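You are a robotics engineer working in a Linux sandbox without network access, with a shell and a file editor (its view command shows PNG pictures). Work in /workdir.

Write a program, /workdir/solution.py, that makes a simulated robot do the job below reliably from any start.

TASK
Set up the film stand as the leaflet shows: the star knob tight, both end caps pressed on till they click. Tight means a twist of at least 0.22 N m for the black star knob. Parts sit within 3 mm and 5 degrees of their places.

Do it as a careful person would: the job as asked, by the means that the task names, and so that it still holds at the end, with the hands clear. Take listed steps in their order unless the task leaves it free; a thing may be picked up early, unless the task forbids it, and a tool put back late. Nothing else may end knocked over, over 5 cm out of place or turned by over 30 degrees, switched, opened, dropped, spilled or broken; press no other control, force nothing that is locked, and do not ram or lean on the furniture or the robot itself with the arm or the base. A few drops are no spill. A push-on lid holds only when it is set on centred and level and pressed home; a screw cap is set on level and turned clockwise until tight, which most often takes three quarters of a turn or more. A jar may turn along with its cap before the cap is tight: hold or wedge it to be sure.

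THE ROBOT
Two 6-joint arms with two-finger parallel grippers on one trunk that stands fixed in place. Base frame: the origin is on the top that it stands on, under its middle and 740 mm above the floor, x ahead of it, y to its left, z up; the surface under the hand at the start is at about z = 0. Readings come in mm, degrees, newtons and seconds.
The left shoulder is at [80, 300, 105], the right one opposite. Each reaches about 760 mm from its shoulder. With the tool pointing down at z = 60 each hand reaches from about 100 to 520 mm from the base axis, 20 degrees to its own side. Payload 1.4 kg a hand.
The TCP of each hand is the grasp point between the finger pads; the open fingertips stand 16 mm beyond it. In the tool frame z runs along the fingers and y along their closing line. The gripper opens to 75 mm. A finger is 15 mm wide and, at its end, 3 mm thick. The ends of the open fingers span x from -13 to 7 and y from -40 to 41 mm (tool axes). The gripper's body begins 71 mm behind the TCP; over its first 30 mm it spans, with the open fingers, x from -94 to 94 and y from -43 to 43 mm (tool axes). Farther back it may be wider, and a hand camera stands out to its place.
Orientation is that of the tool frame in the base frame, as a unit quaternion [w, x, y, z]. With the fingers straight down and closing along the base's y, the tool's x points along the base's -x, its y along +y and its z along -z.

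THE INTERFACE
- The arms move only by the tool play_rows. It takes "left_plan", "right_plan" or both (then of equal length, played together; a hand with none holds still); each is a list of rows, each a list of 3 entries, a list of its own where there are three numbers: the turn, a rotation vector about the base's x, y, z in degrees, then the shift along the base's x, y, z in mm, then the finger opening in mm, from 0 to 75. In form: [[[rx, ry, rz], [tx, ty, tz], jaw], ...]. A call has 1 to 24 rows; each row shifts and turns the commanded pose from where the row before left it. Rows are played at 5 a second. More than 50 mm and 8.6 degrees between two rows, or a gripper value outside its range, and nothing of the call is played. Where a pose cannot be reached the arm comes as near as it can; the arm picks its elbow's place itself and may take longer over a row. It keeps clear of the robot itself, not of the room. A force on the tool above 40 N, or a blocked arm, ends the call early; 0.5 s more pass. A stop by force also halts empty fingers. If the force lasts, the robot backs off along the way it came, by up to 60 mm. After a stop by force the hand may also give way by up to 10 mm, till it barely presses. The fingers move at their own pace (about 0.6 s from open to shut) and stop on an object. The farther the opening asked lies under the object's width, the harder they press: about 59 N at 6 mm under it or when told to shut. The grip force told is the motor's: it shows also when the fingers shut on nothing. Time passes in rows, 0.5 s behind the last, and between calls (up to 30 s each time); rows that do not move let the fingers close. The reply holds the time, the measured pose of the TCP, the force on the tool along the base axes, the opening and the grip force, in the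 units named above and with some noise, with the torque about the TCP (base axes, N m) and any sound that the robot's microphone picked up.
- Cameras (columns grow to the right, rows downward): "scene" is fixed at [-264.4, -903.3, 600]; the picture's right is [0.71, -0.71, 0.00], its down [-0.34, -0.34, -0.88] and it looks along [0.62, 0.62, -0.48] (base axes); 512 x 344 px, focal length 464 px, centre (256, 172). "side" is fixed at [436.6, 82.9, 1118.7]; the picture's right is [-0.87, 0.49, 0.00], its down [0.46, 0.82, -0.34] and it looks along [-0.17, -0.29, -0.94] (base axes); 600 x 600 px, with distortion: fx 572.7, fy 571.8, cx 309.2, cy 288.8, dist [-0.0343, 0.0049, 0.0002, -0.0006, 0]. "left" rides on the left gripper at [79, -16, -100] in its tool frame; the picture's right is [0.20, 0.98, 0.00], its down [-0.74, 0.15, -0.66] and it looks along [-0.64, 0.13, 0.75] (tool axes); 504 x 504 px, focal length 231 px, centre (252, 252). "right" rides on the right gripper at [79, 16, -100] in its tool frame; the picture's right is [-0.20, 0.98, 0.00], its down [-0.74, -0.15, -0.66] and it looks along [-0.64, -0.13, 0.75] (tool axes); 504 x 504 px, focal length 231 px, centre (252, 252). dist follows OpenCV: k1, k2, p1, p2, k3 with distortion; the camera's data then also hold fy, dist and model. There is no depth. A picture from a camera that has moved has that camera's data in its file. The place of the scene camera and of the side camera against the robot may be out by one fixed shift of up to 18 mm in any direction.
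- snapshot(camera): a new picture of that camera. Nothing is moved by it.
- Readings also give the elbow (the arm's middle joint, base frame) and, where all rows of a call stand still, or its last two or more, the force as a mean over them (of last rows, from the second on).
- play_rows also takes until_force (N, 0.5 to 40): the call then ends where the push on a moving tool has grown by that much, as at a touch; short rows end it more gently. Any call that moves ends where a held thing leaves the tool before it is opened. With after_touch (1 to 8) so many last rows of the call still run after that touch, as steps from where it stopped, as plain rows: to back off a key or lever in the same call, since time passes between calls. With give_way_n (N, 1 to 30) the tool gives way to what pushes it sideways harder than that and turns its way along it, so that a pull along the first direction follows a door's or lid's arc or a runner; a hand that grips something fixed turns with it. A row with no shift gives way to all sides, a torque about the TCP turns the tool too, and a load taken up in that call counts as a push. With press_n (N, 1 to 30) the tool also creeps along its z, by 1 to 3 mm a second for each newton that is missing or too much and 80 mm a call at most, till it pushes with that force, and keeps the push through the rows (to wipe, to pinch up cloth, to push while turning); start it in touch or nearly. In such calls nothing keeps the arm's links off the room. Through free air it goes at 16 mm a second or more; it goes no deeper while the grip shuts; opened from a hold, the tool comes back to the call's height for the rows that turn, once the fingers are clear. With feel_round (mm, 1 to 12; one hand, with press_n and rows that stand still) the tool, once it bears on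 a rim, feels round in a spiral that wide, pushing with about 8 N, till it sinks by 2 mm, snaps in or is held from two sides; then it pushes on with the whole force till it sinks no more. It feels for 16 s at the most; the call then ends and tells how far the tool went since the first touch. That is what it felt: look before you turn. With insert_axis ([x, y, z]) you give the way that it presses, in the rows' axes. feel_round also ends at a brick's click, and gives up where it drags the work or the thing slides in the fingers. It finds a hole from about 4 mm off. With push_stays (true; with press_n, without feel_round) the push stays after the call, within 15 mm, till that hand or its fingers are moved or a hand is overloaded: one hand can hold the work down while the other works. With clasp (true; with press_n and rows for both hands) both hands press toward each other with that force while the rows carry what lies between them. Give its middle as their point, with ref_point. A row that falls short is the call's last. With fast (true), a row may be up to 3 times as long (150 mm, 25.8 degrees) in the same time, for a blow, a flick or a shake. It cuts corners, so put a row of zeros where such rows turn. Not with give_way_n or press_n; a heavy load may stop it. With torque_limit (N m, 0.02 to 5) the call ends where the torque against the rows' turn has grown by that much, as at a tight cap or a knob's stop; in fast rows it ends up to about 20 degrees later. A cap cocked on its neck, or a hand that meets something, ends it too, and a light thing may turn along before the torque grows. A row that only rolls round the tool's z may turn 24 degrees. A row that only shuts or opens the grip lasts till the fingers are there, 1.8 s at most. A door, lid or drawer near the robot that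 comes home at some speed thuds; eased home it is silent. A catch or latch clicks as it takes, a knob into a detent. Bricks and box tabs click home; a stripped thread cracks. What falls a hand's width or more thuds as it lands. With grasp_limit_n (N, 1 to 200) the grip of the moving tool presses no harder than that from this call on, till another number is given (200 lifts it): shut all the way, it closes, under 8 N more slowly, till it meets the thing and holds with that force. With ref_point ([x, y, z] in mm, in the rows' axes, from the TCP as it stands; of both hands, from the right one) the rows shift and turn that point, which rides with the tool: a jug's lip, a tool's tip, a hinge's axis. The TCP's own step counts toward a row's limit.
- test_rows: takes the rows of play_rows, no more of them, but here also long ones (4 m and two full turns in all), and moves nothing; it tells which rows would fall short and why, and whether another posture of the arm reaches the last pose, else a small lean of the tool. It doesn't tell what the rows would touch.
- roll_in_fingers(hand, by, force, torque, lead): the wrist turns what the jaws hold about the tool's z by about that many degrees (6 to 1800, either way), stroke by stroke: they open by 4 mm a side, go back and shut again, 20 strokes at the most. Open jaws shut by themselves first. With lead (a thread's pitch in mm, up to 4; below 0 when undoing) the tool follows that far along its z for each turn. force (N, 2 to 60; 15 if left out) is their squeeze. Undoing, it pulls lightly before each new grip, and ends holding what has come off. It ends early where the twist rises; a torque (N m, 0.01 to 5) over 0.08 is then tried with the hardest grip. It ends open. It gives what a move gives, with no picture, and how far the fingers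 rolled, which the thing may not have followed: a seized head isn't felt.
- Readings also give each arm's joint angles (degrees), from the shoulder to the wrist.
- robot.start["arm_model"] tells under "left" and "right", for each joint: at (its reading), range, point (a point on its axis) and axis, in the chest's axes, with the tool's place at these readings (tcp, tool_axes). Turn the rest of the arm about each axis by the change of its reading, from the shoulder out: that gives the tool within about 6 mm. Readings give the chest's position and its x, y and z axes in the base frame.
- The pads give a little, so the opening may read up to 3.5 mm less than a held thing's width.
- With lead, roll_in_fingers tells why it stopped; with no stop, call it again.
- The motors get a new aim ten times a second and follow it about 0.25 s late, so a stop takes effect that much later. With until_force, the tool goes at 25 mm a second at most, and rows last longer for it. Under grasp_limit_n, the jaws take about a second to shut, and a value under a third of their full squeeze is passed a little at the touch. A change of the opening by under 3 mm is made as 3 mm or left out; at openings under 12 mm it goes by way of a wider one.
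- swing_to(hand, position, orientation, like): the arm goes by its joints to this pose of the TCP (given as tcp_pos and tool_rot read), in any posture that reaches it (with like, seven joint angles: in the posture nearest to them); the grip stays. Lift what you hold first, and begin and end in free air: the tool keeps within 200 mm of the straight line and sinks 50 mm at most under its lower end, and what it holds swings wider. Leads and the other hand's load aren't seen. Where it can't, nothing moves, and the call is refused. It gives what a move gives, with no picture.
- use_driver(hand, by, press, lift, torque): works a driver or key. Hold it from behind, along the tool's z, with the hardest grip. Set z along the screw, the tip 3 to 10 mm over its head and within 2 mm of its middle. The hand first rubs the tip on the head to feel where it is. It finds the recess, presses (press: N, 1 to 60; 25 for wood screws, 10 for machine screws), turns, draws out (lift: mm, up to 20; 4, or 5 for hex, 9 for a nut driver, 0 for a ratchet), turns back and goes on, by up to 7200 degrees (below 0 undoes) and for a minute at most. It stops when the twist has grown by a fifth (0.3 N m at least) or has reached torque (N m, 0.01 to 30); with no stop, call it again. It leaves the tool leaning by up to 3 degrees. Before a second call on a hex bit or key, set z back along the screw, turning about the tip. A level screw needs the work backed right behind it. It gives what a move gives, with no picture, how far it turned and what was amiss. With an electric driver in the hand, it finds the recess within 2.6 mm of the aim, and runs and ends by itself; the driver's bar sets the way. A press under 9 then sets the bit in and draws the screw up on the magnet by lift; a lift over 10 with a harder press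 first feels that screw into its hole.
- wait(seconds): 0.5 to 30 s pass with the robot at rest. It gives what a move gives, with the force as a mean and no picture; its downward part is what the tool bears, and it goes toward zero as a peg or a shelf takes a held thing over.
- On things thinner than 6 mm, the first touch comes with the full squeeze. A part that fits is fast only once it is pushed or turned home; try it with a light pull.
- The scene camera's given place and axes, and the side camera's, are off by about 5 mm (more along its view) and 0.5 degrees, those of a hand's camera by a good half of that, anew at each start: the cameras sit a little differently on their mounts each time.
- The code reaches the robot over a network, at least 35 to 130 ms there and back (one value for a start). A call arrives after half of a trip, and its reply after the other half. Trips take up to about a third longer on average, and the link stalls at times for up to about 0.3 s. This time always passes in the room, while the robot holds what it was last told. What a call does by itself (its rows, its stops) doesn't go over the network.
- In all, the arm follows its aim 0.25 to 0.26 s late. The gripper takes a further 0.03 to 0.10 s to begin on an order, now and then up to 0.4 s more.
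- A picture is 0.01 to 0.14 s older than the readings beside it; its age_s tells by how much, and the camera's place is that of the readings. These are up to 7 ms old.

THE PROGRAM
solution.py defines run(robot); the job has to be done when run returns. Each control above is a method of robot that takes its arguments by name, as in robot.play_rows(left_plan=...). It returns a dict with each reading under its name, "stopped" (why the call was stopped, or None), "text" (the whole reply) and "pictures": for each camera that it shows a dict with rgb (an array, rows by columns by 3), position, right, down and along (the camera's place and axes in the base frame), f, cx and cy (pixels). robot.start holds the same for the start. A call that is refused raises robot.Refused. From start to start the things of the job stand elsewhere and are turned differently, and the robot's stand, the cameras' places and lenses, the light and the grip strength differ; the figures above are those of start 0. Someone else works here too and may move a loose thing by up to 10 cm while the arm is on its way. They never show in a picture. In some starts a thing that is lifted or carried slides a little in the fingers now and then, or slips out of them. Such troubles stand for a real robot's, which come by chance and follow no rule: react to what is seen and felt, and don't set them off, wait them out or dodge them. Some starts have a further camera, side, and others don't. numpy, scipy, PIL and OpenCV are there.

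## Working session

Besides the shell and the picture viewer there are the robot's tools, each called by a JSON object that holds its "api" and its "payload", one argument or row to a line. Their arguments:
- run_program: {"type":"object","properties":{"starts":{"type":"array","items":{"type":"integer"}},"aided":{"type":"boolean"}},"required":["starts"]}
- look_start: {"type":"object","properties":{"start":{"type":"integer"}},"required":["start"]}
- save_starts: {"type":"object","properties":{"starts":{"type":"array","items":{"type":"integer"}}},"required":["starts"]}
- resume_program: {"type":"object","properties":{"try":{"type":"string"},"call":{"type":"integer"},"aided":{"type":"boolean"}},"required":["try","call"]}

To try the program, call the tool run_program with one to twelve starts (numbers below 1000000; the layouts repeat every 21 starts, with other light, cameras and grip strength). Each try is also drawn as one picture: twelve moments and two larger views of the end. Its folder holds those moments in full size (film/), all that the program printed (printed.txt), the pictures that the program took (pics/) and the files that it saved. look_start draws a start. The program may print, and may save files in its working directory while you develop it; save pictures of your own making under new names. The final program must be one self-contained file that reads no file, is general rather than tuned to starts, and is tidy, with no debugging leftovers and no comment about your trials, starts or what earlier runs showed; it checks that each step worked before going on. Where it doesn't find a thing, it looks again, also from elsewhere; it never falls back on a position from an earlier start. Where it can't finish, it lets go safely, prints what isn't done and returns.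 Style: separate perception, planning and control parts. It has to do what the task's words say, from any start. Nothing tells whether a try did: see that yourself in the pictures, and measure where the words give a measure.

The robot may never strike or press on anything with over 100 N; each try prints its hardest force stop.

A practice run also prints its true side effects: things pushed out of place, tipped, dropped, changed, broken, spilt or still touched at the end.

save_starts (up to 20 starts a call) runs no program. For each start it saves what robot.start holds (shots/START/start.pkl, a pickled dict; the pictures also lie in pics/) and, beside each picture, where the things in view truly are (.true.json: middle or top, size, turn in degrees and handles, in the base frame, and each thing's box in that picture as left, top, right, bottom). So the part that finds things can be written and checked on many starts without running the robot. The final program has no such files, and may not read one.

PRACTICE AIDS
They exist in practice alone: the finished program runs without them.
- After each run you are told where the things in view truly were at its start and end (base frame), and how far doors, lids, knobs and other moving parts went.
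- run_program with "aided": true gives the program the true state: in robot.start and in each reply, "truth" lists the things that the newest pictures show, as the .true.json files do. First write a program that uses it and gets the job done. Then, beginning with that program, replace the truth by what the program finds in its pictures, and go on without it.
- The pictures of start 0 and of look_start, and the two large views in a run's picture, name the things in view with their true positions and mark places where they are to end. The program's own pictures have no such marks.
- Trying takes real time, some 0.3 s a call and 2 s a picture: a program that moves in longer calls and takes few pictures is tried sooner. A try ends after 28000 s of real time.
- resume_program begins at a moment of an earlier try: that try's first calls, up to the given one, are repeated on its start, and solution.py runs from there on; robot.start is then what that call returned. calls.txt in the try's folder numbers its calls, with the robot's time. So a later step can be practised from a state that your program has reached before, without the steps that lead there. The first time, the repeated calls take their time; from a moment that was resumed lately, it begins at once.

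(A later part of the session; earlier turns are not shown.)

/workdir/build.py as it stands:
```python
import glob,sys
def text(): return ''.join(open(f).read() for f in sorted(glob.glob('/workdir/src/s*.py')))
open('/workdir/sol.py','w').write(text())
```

View /workdir/runs/059_start509/film.png

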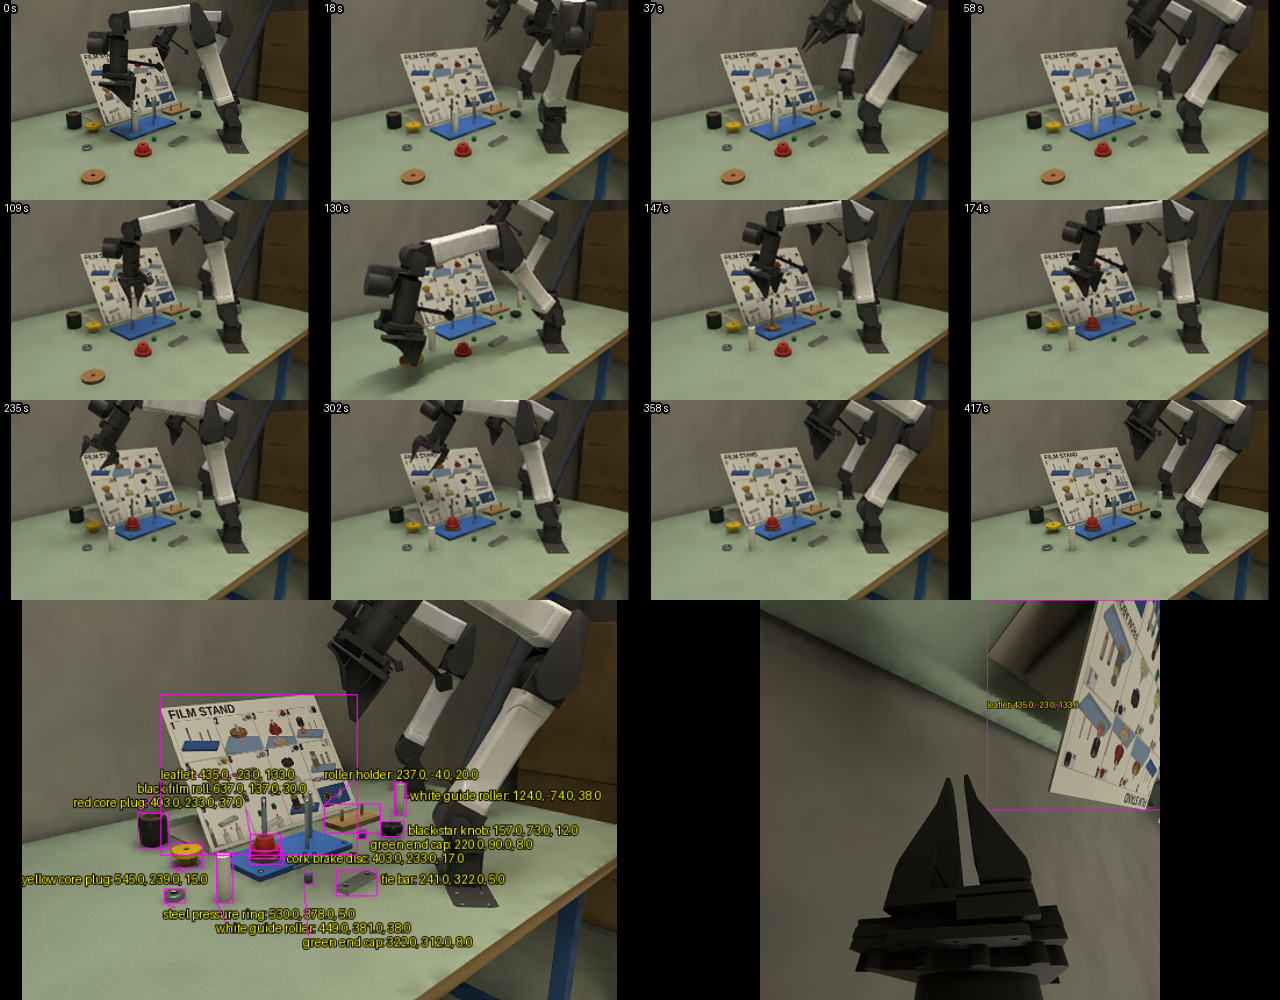

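```bash
cd /workdir; ls; wc -l src/*; cat mk.sh; cat t69.py
```

```text
__pycache__
all.sh
all2.sh
build.py
cal1.pkl
cal1.py
cal2.py
cal3.py
crop.py
dev.py
e1.py
e10.py
e11.py
e12.py
e13.py
e14.py
e2.py
e20.py
e21.py
e22.py
e3.py
e4.py
e5.py
e6.py
e9.py
ed.py
final_v1.py
fing.py
hooks.py
kin.py
lg.sh
lg2.sh
lg3.sh
mk.sh
mont.py
o1
o2
off.py
ov.py
pics
platepos.py
pv.py
rect.py
runs
shots
sol.py
solution.py
src
src_v1
src_v2
src_v3
src_v4
src_v5
start0
t1.py
t10.py
t11.py
t12.py
t13.py
t14.py
t15.py
t16.py
t17.py
t18.py
t19.py
t2.py
t20.py
t21.py
t22.py
t23.py
t24.py
t25.py
t26.py
t27.py
t28.py
t29.py
t3.py
t30.py
t31.py
t32.py
t33.py
t4.py
t40.py
t41.py
t42.py
t43.py
t44.py
t45.py
t46.py
t5.py
t50.py
t51.py
t52.py
t53.py
t54.py
t55.py
t56.py
t57.py
t58.py
t59.py
t6.py
t60.py
t61.py
t62.py
t63.py
t64.py
t65.py
t66.py
t67.py
t68.py
t69.py
t7.py
t70.py
t71.py
t72.py
t73.py
t74.py
t8.out
t8.py
t9.py
truth.py
view
x1.py
x2.py
x3.py
xlib.py
   172 src/s1_geometry.py
   329 src/s2_models.py
   255 src/s3_vision.py
   438 src/s4_scene.py
   525 src/s5_planning.py
   144 src/s6_control.py
   493 src/s7_task.py
  2356 total
cd /workdir; python build.py; cat sol.py $1 hooks.py > solution.py; python -c "import solution"
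import re,glob,collections,numpy as np
np.set_printoptions(suppress=True,precision=1,linewidth=200)
R=collections.defaultdict(list)
for f in sorted(glob.glob('runs/05[178]*/log.txt')+glob.glob('runs/04[56]*/log.txt')+glob.glob('runs/06*/log.txt')):
    cur=None
    for l in open(f):
        m=re.search(r"\] PLAN (.*?) \[.*\] (left|right)",l)
        if m:
            cur=None if 'PARK' in l or 'from 0deg' not in l else dict(run=f[5:17],kind=m[1],hand=m[2],z=np.nan,drift=np.zeros(3),sunk=[],stop=[],snap=np.nan,n=0)
            if cur: R[m[1]].append(cur)
            continue
        if not cur: continue
        m=re.search(r"obs "+cur['kind']+r" s.*\] \[(.*?)\]",l)
        if m: cur['z']=float(m[1].split()[2])
        m=re.search(r"load .* shift \[(.*?)\] at \[(.*?)\]",l)
        if m and cur['n']>=0:
            if not cur['sunk']: cur.setdefault('S',[]).append(np.array(m[1].split(),float)[:3])
        if "'until_force': 8" in l: last='stopped' in l
        if 'snap' in l: cur['sn']=1
        m=re.search(r"\] sunk (\S+) \[(.*?)\]",l)
        if m:
            if cur.pop('sn',0): cur['snap']=float(m[1])
            else: cur['sunk'].append(float(m[1])); cur['stop'].append(last)
        if 'SETBACK' in l or 'STATE fitted' in l: cur=None
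for k,v in R.items():
    v=[c for c in v if c['sunk']]
    for c in v: c['drift']=np.sum(c['S'][-4:],0)
    first=np.array([c['sunk'][0] for c in v]); st=np.array([c['stop'][0] for c in v])
    print(k,len(v),'z',np.nanpercentile([c['z'] for c in v],[5,50,95]),'drift x',np.percentile([c['drift'][0] for c in v],[5,50,95]),'z',np.percentile([c['drift'][2] for c in v],[5,50,95]),'stopped first',st.sum(),np.sort(first[st]) if 'knob' not in k else '', 'free',np.percentile(first[~st],[0,5,50,100]) if (~st).any() else '')
v=[c for c in R['green end cap'] if c['sunk']]
A=np.array([(c['z'],c['drift'][2],c['snap']) for c in v if np.isfinite(c['snap']) and np.isfinite(c['z'])])
print('snap',np.percentile(A[:,2],[0,5,25,50,75,95,100])); print(np.linalg.lstsq(np.c_[A[:,:2],np.ones(len(A))],A[:,2],rcond=None)[0], np.corrcoef(A.T).round(2))
```

```bash
cd /workdir; bash mk.sh; ls -la solution.py; cat src/s7_task.py
```

```text
-rw-r--r-- 1 agent agent 127085 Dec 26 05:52 solution.py


# ======================================================================================
# The task
# ======================================================================================

@contextmanager
def reported_setback():
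    """A setback ends the block, but not the job."""
    try:
        yield
    except Setback as setback:
        print(f"Setback: {setback}.")


class Job:
    HOVER, MOST_SLIDE, ATTEMPTS = 11, 9, 10
    STROKE, THREAD_LEAD, THREAD_START, TIGHT = 120, 1.5, 8, 0.45

    def __init__(self, robot):
        self.robot, self.scene = robot, Scene()
        self.calibration, self.planner = self.scene.calibration, Planner(self.scene)
        self.arms = {hand: Arm(robot, hand, self.calibration) for hand in HANDS}

    # ---------------------------------------------------------------- moving

    def route(self, arm, posture):
        """A free way for an arm to a posture, by way of its rest if need be."""
        for stops in ([arm.joints, posture], [arm.joints, self.planner.rests[arm.hand], posture]):
            legs = [self.planner.route(arm.hand, a, b, arm.jaw, arm.load) for a, b in zip(stops, stops[1:])]
            if all(legs):
                return sum(legs, [])
        raise Setback(f"the {arm.hand} arm has no free way")

    def travel(self, arm, posture):
        arm.follow(self.route(arm, posture))

    def go(self, arm, posture):
        """Takes an arm through free air to a posture, once the other one is at rest."""
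        for other in self.arms.values():
            if other is not arm and np.abs(other.joints - self.planner.rests[other.hand]).max() > 4:
                self.rest(other)
        self.travel(arm, posture)

    def rest(self, arm):
        self.travel(arm, self.planner.rests[arm.hand])

    def go_above(self, arm, option):
        self.go(arm, self.planner.above(arm.hand, option))

    # ---------------------------------------------------------------- looking round

    def draw_in(self, arm, picture):
        """Takes a hand from its start up to its perch, clear of the stand's posts and the leaflet."""
        red, green, blue = cv2.split(balanced(picture.raw[:200], picture.cast))
        if ((blue > 1.55 * red) & (blue > 1.15 * green)).mean() > 0.1:
            arm.glide(raised(arm.tool, np.clip(153 - arm.tool[2, 3], 0, 35)))
        else:
            arm.glide(shift(-50, 28 * HANDS[arm.hand], 0) @ arm.tool)
        arm.follow([perch(arm.joints[0], arm.joints[5])])
        arm.jaw = 10.0
        arm.follow([perch(0, HANDS[arm.hand] * 90)])

    def sweep(self, arm, stops):
        """Pictures from the perch; each stop is a yaw and a roll of the hand toward the other arm."""
        pictures, inward = [], -HANDS[arm.hand]
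        for yaw, roll in stops:
            posture = perch(inward * yaw, inward * roll)
            if self.scene.wall is None or self.planner.gaps(arm.hand, posture[None], arm.jaw) > 20:
                with reported_setback():
                    arm.follow([posture] if self.scene.wall is None else self.route(arm, posture))
                    pictures.append(arm.picture())
        return pictures

    def survey(self):
        """Looks over the table between the arms first, and outward once it is known where the wall is."""
        scene, pictures = self.scene, []
        first = {hand: arm.picture(self.robot.start) for hand, arm in self.arms.items()}
        for hand, arm in self.arms.items():
            self.draw_in(arm, first[hand])
        for hand, arm in self.arms.items():
            own = self.sweep(arm, ((0, -90), (25, -90), (50, -90), (75, -90), (60, 90), (35, 90), (10, 90)))
            scene.tones[hand] = table_tone(own)
            scene.calibrate_on_fingers(first[hand])
            pictures += own
        if not scene.find_stand(pictures):
            for arm in self.arms.values():
                pictures += self.sweep(arm, ((45, 0), (20, 45), (20, -45), (0, -110), (0, 110), (0, 0)))
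            if not scene.find_stand(pictures):
                raise Stuck("the stand was not found")
        scene.find_leaflet(pictures)
        scene.map_table(pictures)
        self.planner.choose_rests()
        for arm in self.arms.values():
            pictures += self.sweep(arm, ((-15, 90), (-40, 90), (-65, 90), (-25, -90)))
            self.rest(arm)
        scene.map_table(pictures)
        scene.find_parts(pictures, fallen=False)
        with reported_setback():
            self.search(pictures)

    def look(self, postures_of, order, earlier):
        """Takes a picture from the first new posture that an arm can get to, in the order given. May give None."""
        used = [(it.hand, it.joints) for it in (*self.arms.values(), *earlier)]
        blanks = [arm.blank_picture(joints) for hand, arm in self.arms.items() for joints in postures_of(hand)
                  if all(np.abs(joints - other).max() > 4 for whose, other in used if whose == hand)]
        for blank in order(blanks):
            arm = self.arms[blank.hand]
            if self.planner.route(arm.hand, arm.joints, blank.joints, arm.jaw):
                self.go(arm, blank.joints)
                return arm.picture()
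        return None

    def look_at(self, points, weights, without=(), earlier=()):
        """Takes the picture that shows most of the weighted points."""
        order = partial(self.planner.best_views, points=points, weights=weights, without=without)
        picture = self.look(self.planner.lookouts, order, earlier)
        if not picture:
            raise Setback("there is no place to look from")
        return picture

    def inspect(self, thing):
        """Looks at a thing from close by and from two sides, and finds it anew: this tells how it lies."""
        pictures = []
        for _ in range(2):
            order = partial(self.planner.best_close_ups, thing=thing, earlier=pictures)
            pictures += filter(None, [self.look(partial(self.planner.close_ups, thing=thing), order, pictures)])
        if pictures or thing.quality < 0.68:
            self.scene.reconsider(thing, pictures)

    def search(self, pictures=(), most=12):
        """Looks for missing parts: first where they were lost, then where the table was seen least."""
        scene, pictures = self.scene, list(pictures)
        points = scene.cells[::6, ::6].reshape(-1, 3) + 15 * UP
        points = points[scene.near_table(points)]
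        reach = np.min([norm(points - arm_base(hand)) for hand in HANDS], 0)
        weights = np.clip((720 - reach) / 100, 0, 1)
        weights *= 0.03 + sum(np.exp(-(norm((points - trace)[:, :2]) / 150) ** 2) for trace in scene.traces)
        for fresh in [pictures[:]] * bool(pictures) + [None] * most:
            if set(scene.missing()) <= {HOLDER}:
                break
            if not fresh:
                fresh = [self.look_at(points, weights, earlier=pictures)]
                scene.review(fresh[0])
                pictures += fresh
            for picture in fresh:
                weights *= 1 - 0.9 * scene.sight(picture, points)
            for thing in scene.find_parts(fresh, pictures):
                self.inspect(thing)
        scene.traces.clear()

    def find(self, kind):
        """The parts of a kind that are still to be fitted."""
        def known():
            return [thing for thing in self.scene.loose() if thing.kind is kind]

        if self.scene.traces or not known():
            self.search(most=16)
        if not known():
            raise Stuck(f"the {kind.name} was not found")
        return known()

    # ---------------------------------------------------------------- taking and leaving

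    def take(self, way):
        """Looks at a thing from above and again from close by, grips it and lifts it."""
        arm, thing, kind, pick = self.arms[way.hand], way.thing, way.thing.kind, way.pick
        thing.pose = turned(pick.pose, thing.middle, -way.grip.skew) @ inverse(way.grip.pose)
        hold = inverse(thing.pose) @ pick.pose
        self.planner.failed_picks.append(pick.pose)
        arm.jaw = kind.opening
        self.go_above(arm, pick)
        self.calibration.track(thing, thing.play(6, 1, 4))
        self.scene.review(self.watch(arm, thing), but=thing)
        tool = thing.pose @ hold
        if self.scene.traces or np.isinf(self.planner.tighter.tighter.rate(
                arm.hand, tool[None], np.outer((0, 0.5, 1), pick.away), kind.opening, [thing])).any():
            raise Setback(f"the {kind.name} can't be taken as planned")
        arm.glide(shift(0.36 * pick.away) @ tool)
        self.watch(arm, thing)
        if arm.home_in(thing.pose @ hold, stride=5, until_force=12) < 5:
            arm.grip(0.0)
        width = np.ptp(apply(inverse(way.grip.pose), kind.shape.corners)[:, 1])
        if not 0.55 * width < arm.width < width + 8:
            arm.grip(kind.opening)
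            arm.leave(pick.away)
            self.scene.lose(thing, thing.place)
            raise Setback(f"the fingers did not get the {kind.name}")
        pose = inverse(arm.tool) @ turned(thing.pose, thing.middle, way.grip.skew)
        arm.load = Load(thing, shift(0, -apply(pose, UP * hold[2, 3])[1], 0) @ pose, arm.width)
        arm.clicked = False
        self.scene.things.remove(thing)
        self.planner.failed_picks.clear()
        arm.leave(pick.away)
        self.mind_load(arm)

    def watch(self, arm, thing):
        """Takes a picture and corrects a thing's pose by it. Gives the picture."""
        picture = arm.picture()
        if not self.scene.observe(picture, thing):
            self.scene.lose(thing, thing.place)
            raise Setback(f"the {thing.kind.name} is not where it was")
        if thing.kind is CAP and self.scene.is_reversed(picture, thing):
            thing.pose = thing.reversed
            raise Setback(f"the {thing.kind.name} lies the other way round")
        return picture

    def find_load(self, arm, picture):
        """Updates how the held thing sits in the fingers. Gives how far it has slid or turned; None if unseen."""
        fit, before = self.scene.see_load(picture, arm.load.thing.kind, arm.load.pose), arm.load.pose
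        if not fit:
            return None
        arm.load.pose = inverse(self.calibration.tool(arm.hand, picture.joints)) @ fit.pose
        return max(norm(arm.load.pose[:3, 3] - before[:3, 3]), angle_between(arm.load.pose[:3, 2], before[:3, 2]))

    def mind_load(self, arm):
        """Makes sure that the held thing has not slid in the fingers."""
        before = arm.load.pose
        if (self.find_load(arm, arm.picture()) or 0) > self.MOST_SLIDE:
            raise Setback(f"the {arm.load.thing.kind.name} has slid in the fingers")
        arm.load.pose = before

    def carry(self, arm, option):
        """Brings the held thing above its place, with a look at it before the last stretch."""
        *route, goal = self.route(arm, self.planner.above(arm.hand, option))
        last = ([arm.joints] + route)[-1]
        length = norm(np.diff(forward(arm.hand, [last, goal])[:, :3, 3], axis=0))[0]
        route += [goal + (last - goal) * 80 / length] if length > 110 else []
        if route:
            arm.follow(route)
            self.mind_load(arm)
        arm.follow([goal])

    def tool_for(self, arm, goal):
        """The tool's pose that brings the held thing to a goal, turned no more than it has to be."""
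        spin = heading((inverse(goal) @ arm.tool @ arm.load.pose)[:, 0])
        if arm.load.thing.kind is TIE_BAR:
            spin -= wrap(spin, 180)
        return goal @ turn(2, spin) @ inverse(arm.load.pose)

    def let_go(self, arm, pose, lift):
        thing, arm.load = arm.load.thing, None
        arm.grip(thing.kind.opening)
        thing.pose = pose
        self.scene.things.append(thing)
        arm.leave(UP * lift)

    def set_down(self, arm, option, in_doubt=False):
        """Puts the held thing on the table, and looks at it closely unless it is sure to stand upright."""
        thing = arm.load.thing
        self.go_above(arm, option)
        self.find_load(arm, arm.picture())
        thing.pose = arm.tool @ arm.load.pose
        goal = raised(option.pose, max(arm.tool[2, 3] - thing.bottom - option.pose[2, 3] - 1, -3))
        arm.glide(raised(goal, 10), rest=0)
        arm.glide(goal, stride=4, until_force=8)
        self.let_go(arm, arm.tool @ arm.load.pose, self.planner.PICK_LIFT)
        in_doubt |= thing.angle > 8
        self.scene.settle(thing)
        thing.stay = True
        if in_doubt:
            self.inspect(thing)

    def drag(self, thing):
        """Pulls a thing that can't be gripped where it is toward the open."""
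        way, planned = self.planner.drag(thing), thing.middle
        if not way:
            self.scene.phantoms.append(thing)
            self.scene.lose(thing, thing.place)
            raise Setback(f"there is no way to bring the {thing.kind.name} to its place")
        arm = self.arms[way.hand]
        self.go_above(arm, way.touch)
        self.calibration.track(thing, thing.play(6, 1, 4))
        self.watch(arm, thing)
        arm.grip(0.0)
        for height in (14, 5):
            arm.glide(shift(thing.middle - planned + height * UP) @ way.touch.pose)
        arm.press(5)
        start = arm.tool
        arm.glide(shift(way.move) @ start, stride=4, press_n=5, insert_axis=[0, 0, -1])
        for _ in range(2):
            arm.leave(UP * 25)
        thing.pose = shift(*(arm.tool - start)[:2, 3], 0) @ thing.pose
        self.calibration.track(thing, thing.play(10, 1, 15))
        self.watch(arm, thing)

    # ---------------------------------------------------------------- fitting

    def aim(self, arm, step):
        """Looks at the held thing and the stand together. Gives the tool's pose that seats the thing."""
        picture = arm.picture()
        slide = self.find_load(arm, picture)
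        if slide is None or slide > self.MOST_SLIDE:
            raise Setback(f"the {step.kind.name} does not sit well in the fingers")
        stand = self.scene.observe(picture, self.scene.stand, held=[(step.kind, arm.load.pose)])
        self.find_load(arm, picture)
        return self.tool_for(arm, (stand or self.scene.stand).pose @ step.pose)

    def sunk(self, arm, step, seated):
        """How far the held thing's foot is below the top of its post."""
        return step.depth + seated[2, 3] - arm.tool[2, 3]

    def find_post(self, arm, step):
        """Lowers the held thing onto its post. Gives the tool's pose that seats it.

        A touch on the post's top tells how far off the camera judged the thing's distance to be.
        If making up for that does not help, the hand feels round for the hole.
        """
        arm.glide(raised(self.aim(arm, step), step.depth + 7))
        seated = self.aim(arm, step)
        for attempt in range(3):
            for height in (4.5, 2.5):
                arm.glide(raised(seated, step.depth + height), rest=0)
            arm.glide(raised(seated, step.depth - 8), stride=2, until_force=8)
            if attempt == 2 and self.sunk(arm, step, seated) < 4.5:
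                arm.press(5, feel_round=5)
                seated = shift(*(arm.tool - seated)[:2, 3], 0) @ seated
            sunk = self.sunk(arm, step, seated)
            if self.start_thread(arm) if step.kind is KNOB else sunk > 4.5:
                return seated
            ray = apply(arm.tool, arm.load.pose[:3, 3] - CAMERA_MOUNT[arm.hand][:3, 3]) - arm.tool[:3, 3]
            if attempt == 0:
                seated = shift(ray / ray[2] * -np.clip(sunk, -2.5, 2.5)) @ seated
            arm.glide(raised(seated, step.depth + 7), stride=5)
            if attempt == 1:
                seated = self.aim(arm, step)
        raise Setback(f"the {step.kind.name} does not go on its post")

    def start_thread(self, arm):
        """Turns the knob under a light push, then tries it with a light pull. Tells whether it holds."""
        start, axis = arm.tool, (arm.tool @ arm.load.pose)[:3, 3]
        arc = turned(start, axis, np.linspace(0, self.STROKE, 17))
        arm.trace(arc[1:], press_n=5, insert_axis=[0, 0, -1], torque_limit=0.4)
        low = arm.tool
        arm.glide(raised(low, 9), stride=3, until_force=8)
        if arm.tool[2, 3] - low[2, 3] < 4:
            return True
        arm.trace([raised(pose, 6) for pose in arc[::-1]])
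        return False

    def tighten(self, arm, step, seated):
        """Screws the knob down stroke by stroke, until the twist has grown well beyond that of free turning."""
        axis, free_twists = (self.scene.stand.pose @ step.pose)[:3, 3], [0.0]
        load, arm.load = arm.load, None
        for stroke in range(30):
            start = raised(seated, max(0.0, self.THREAD_START - stroke * self.THREAD_LEAD * self.STROKE / 360))
            arc = turned(start, axis, np.linspace(0, self.STROKE, 17))
            arm.grip(64)
            arm.trace(arc[::-1])
            arm.grip(0.0)
            if abs(arm.width - load.width) > 8:
                break
            if arm.trace(arc[1:], torque_limit=0.2):
                free_twists.append(arm.twist)
                continue
            angle = wrap(heading(start[:, 0]) - heading(arm.tool[:, 0]))
            arc = [arm.as_read(pose) for pose in turned(start, axis, np.arange(angle, self.STROKE + 4, 4))]
            for before, after in zip(arc, arc[1:]):
                arm.play([after], rest=3, start=before)
                if arm.twist > self.TIGHT + np.median(free_twists):
                    arm.load = load
                    return
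        arm.grip(64)
        raise Stuck("the knob does not get tight")

    def press_home(self, arm, seated):
        """Presses a cap on, harder each time, until it clicks."""
        arm.glide(seated, stride=4, until_force=8)
        for force in (12, 17, 22):
            if not arm.clicked:
                arm.press(force)
        if not arm.clicked:
            raise Setback("the cap does not click")

    def is_down(self, step, thing, picture=None):
        """Tells by sight, from elsewhere too if need be, whether a part has gone down to its seat.

        If it has not, it is noted as lying on top of its post, or as lost.
        """
        weights, fits = np.ones(len(thing.inside)), []
        for _ in range(3):
            picture = picture or self.look_at(thing.inside, weights, [thing])
            fits += self.scene.see_on_post(picture, thing, step.depth)
            if any(abs(fit.pose[2, 3] - thing.place[2]) < 3 for fit in fits):
                return True
            weights *= 1 - 0.9 * self.scene.sight(picture, thing.inside, [thing])
            picture = None
        high = [fit for fit in fits if fit.pose[2, 3] > step.post[2] - 30]
        if high:
            thing.pose = max(high, key=lambda fit: fit.support).pose
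            self.scene.settle(thing)
        else:
            self.scene.lose(thing, thing.place)
        return False

    def fit(self, step):
        """Does one step of the leaflet, by way of the table if no single grip will do."""
        seat = Seat(self.scene.stand.pose @ step.pose, step.depth + self.HOVER, step.slide,
                    twist=self.STROKE * (step.kind is KNOB), on_post=True)
        for _ in range(8):
            things = self.find(step.kind)
            way = (self.planner.precaution() or self.planner.next_transfer(things, seat)
                   or self.planner.tighter.next_transfer(things, seat))
            if not way:
                self.drag(things[0])
                continue
            arm = self.arms[way.hand]
            self.take(way)
            if way.seat is not seat:
                self.set_down(arm, way.place)
                continue
            self.carry(arm, way.place)
            seated = self.find_post(arm, step)
            if step.kind is KNOB:
                self.tighten(arm, step, way.place.pose)
            elif step.kind is CAP:
                self.press_home(arm, seated)
            else:
                drop = seat.rise - way.place.away[2]
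                arm.glide(raised(seated, min(drop, step.depth - self.sunk(arm, step, seated))), stride=5, until_force=8)
            self.let_go(arm, self.scene.stand.pose @ step.pose, self.sunk(arm, step, seated) + self.HOVER)
            way.thing.fitted = self.is_down(step, way.thing, arm.picture())
            if not way.thing.fitted:
                raise Setback(f"the {step.kind.name} is not seen in its place")
            return
        raise Setback(f"the {step.kind.name} gets no nearer to its place")

    # ---------------------------------------------------------------- setbacks and the end

    def recover(self):
        """Gets the hands empty and up from the table."""
        for arm in self.arms.values():
            if arm.load and arm.width < 5:
                self.scene.lose(arm.load.thing, arm.tool[:3, 3])
                arm.load = None
            if not arm.load and not arm.jaw:
                arm.grip(min(75.0, arm.width + 15))
            if arm.tool[2, 3] < 170:
                arm.leave(UP * 40, until_force=15)
            if arm.load:
                self.unload(arm)

    def unload(self, arm):
        """Puts the held thing on a free place, or else lowers it onto whatever is under it."""
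        self.find_load(arm, arm.picture())
        option, thing = self.planner.set_aside(arm.hand, arm.joints, arm.load), arm.load.thing
        if option:
            self.set_down(arm, option, in_doubt=True)
        else:
            arm.leave(UP * (20 - arm.tool[2, 3]), stride=5, until_force=8)
            self.let_go(arm, arm.tool @ arm.load.pose, self.planner.PICK_LIFT)
            self.scene.lose(thing, thing.place)

    def fell_into_place(self, step):
        """Looks on the post for a part that was lost over it. The knob and the caps need more than to fall there."""
        thing = Thing(step.kind, self.scene.stand.pose @ step.pose)
        nearest = min((norm((trace - thing.place)[:2]) for trace in self.scene.traces), default=0)
        if step.kind in self.scene.missing() and nearest < 50:
            self.scene.things.append(thing)
            thing.fitted = self.is_down(step, thing) and step.kind not in (KNOB, CAP)
        return thing.fitted

    def insist(self, step):
        for attempt in range(self.ATTEMPTS):
            with reported_setback():
                if attempt:
                    self.recover()
                if not (attempt and self.fell_into_place(step)):
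                    self.fit(step)
                return
        raise Stuck(f"the {step.kind.name} could not be fitted")

    def withdraw(self):
        """Leaves nothing in the hands and takes them clear."""
        for _ in range(4):
            with reported_setback():
                self.recover()
                for arm in self.arms.values():
                    self.rest(arm)
                return


def run(robot):
    job, steps = Job(robot), list(STEPS)
    try:
        job.survey()
        while steps:
            job.insist(steps[0])
            steps.pop(0)
    except (Stuck, Setback, robot.Refused) as trouble:
        print(f"Can't finish: {trouble}. Not fitted: {', '.join(step.kind.name for step in steps)}.")
    if job.scene.wall is not None:
        job.withdraw()
```

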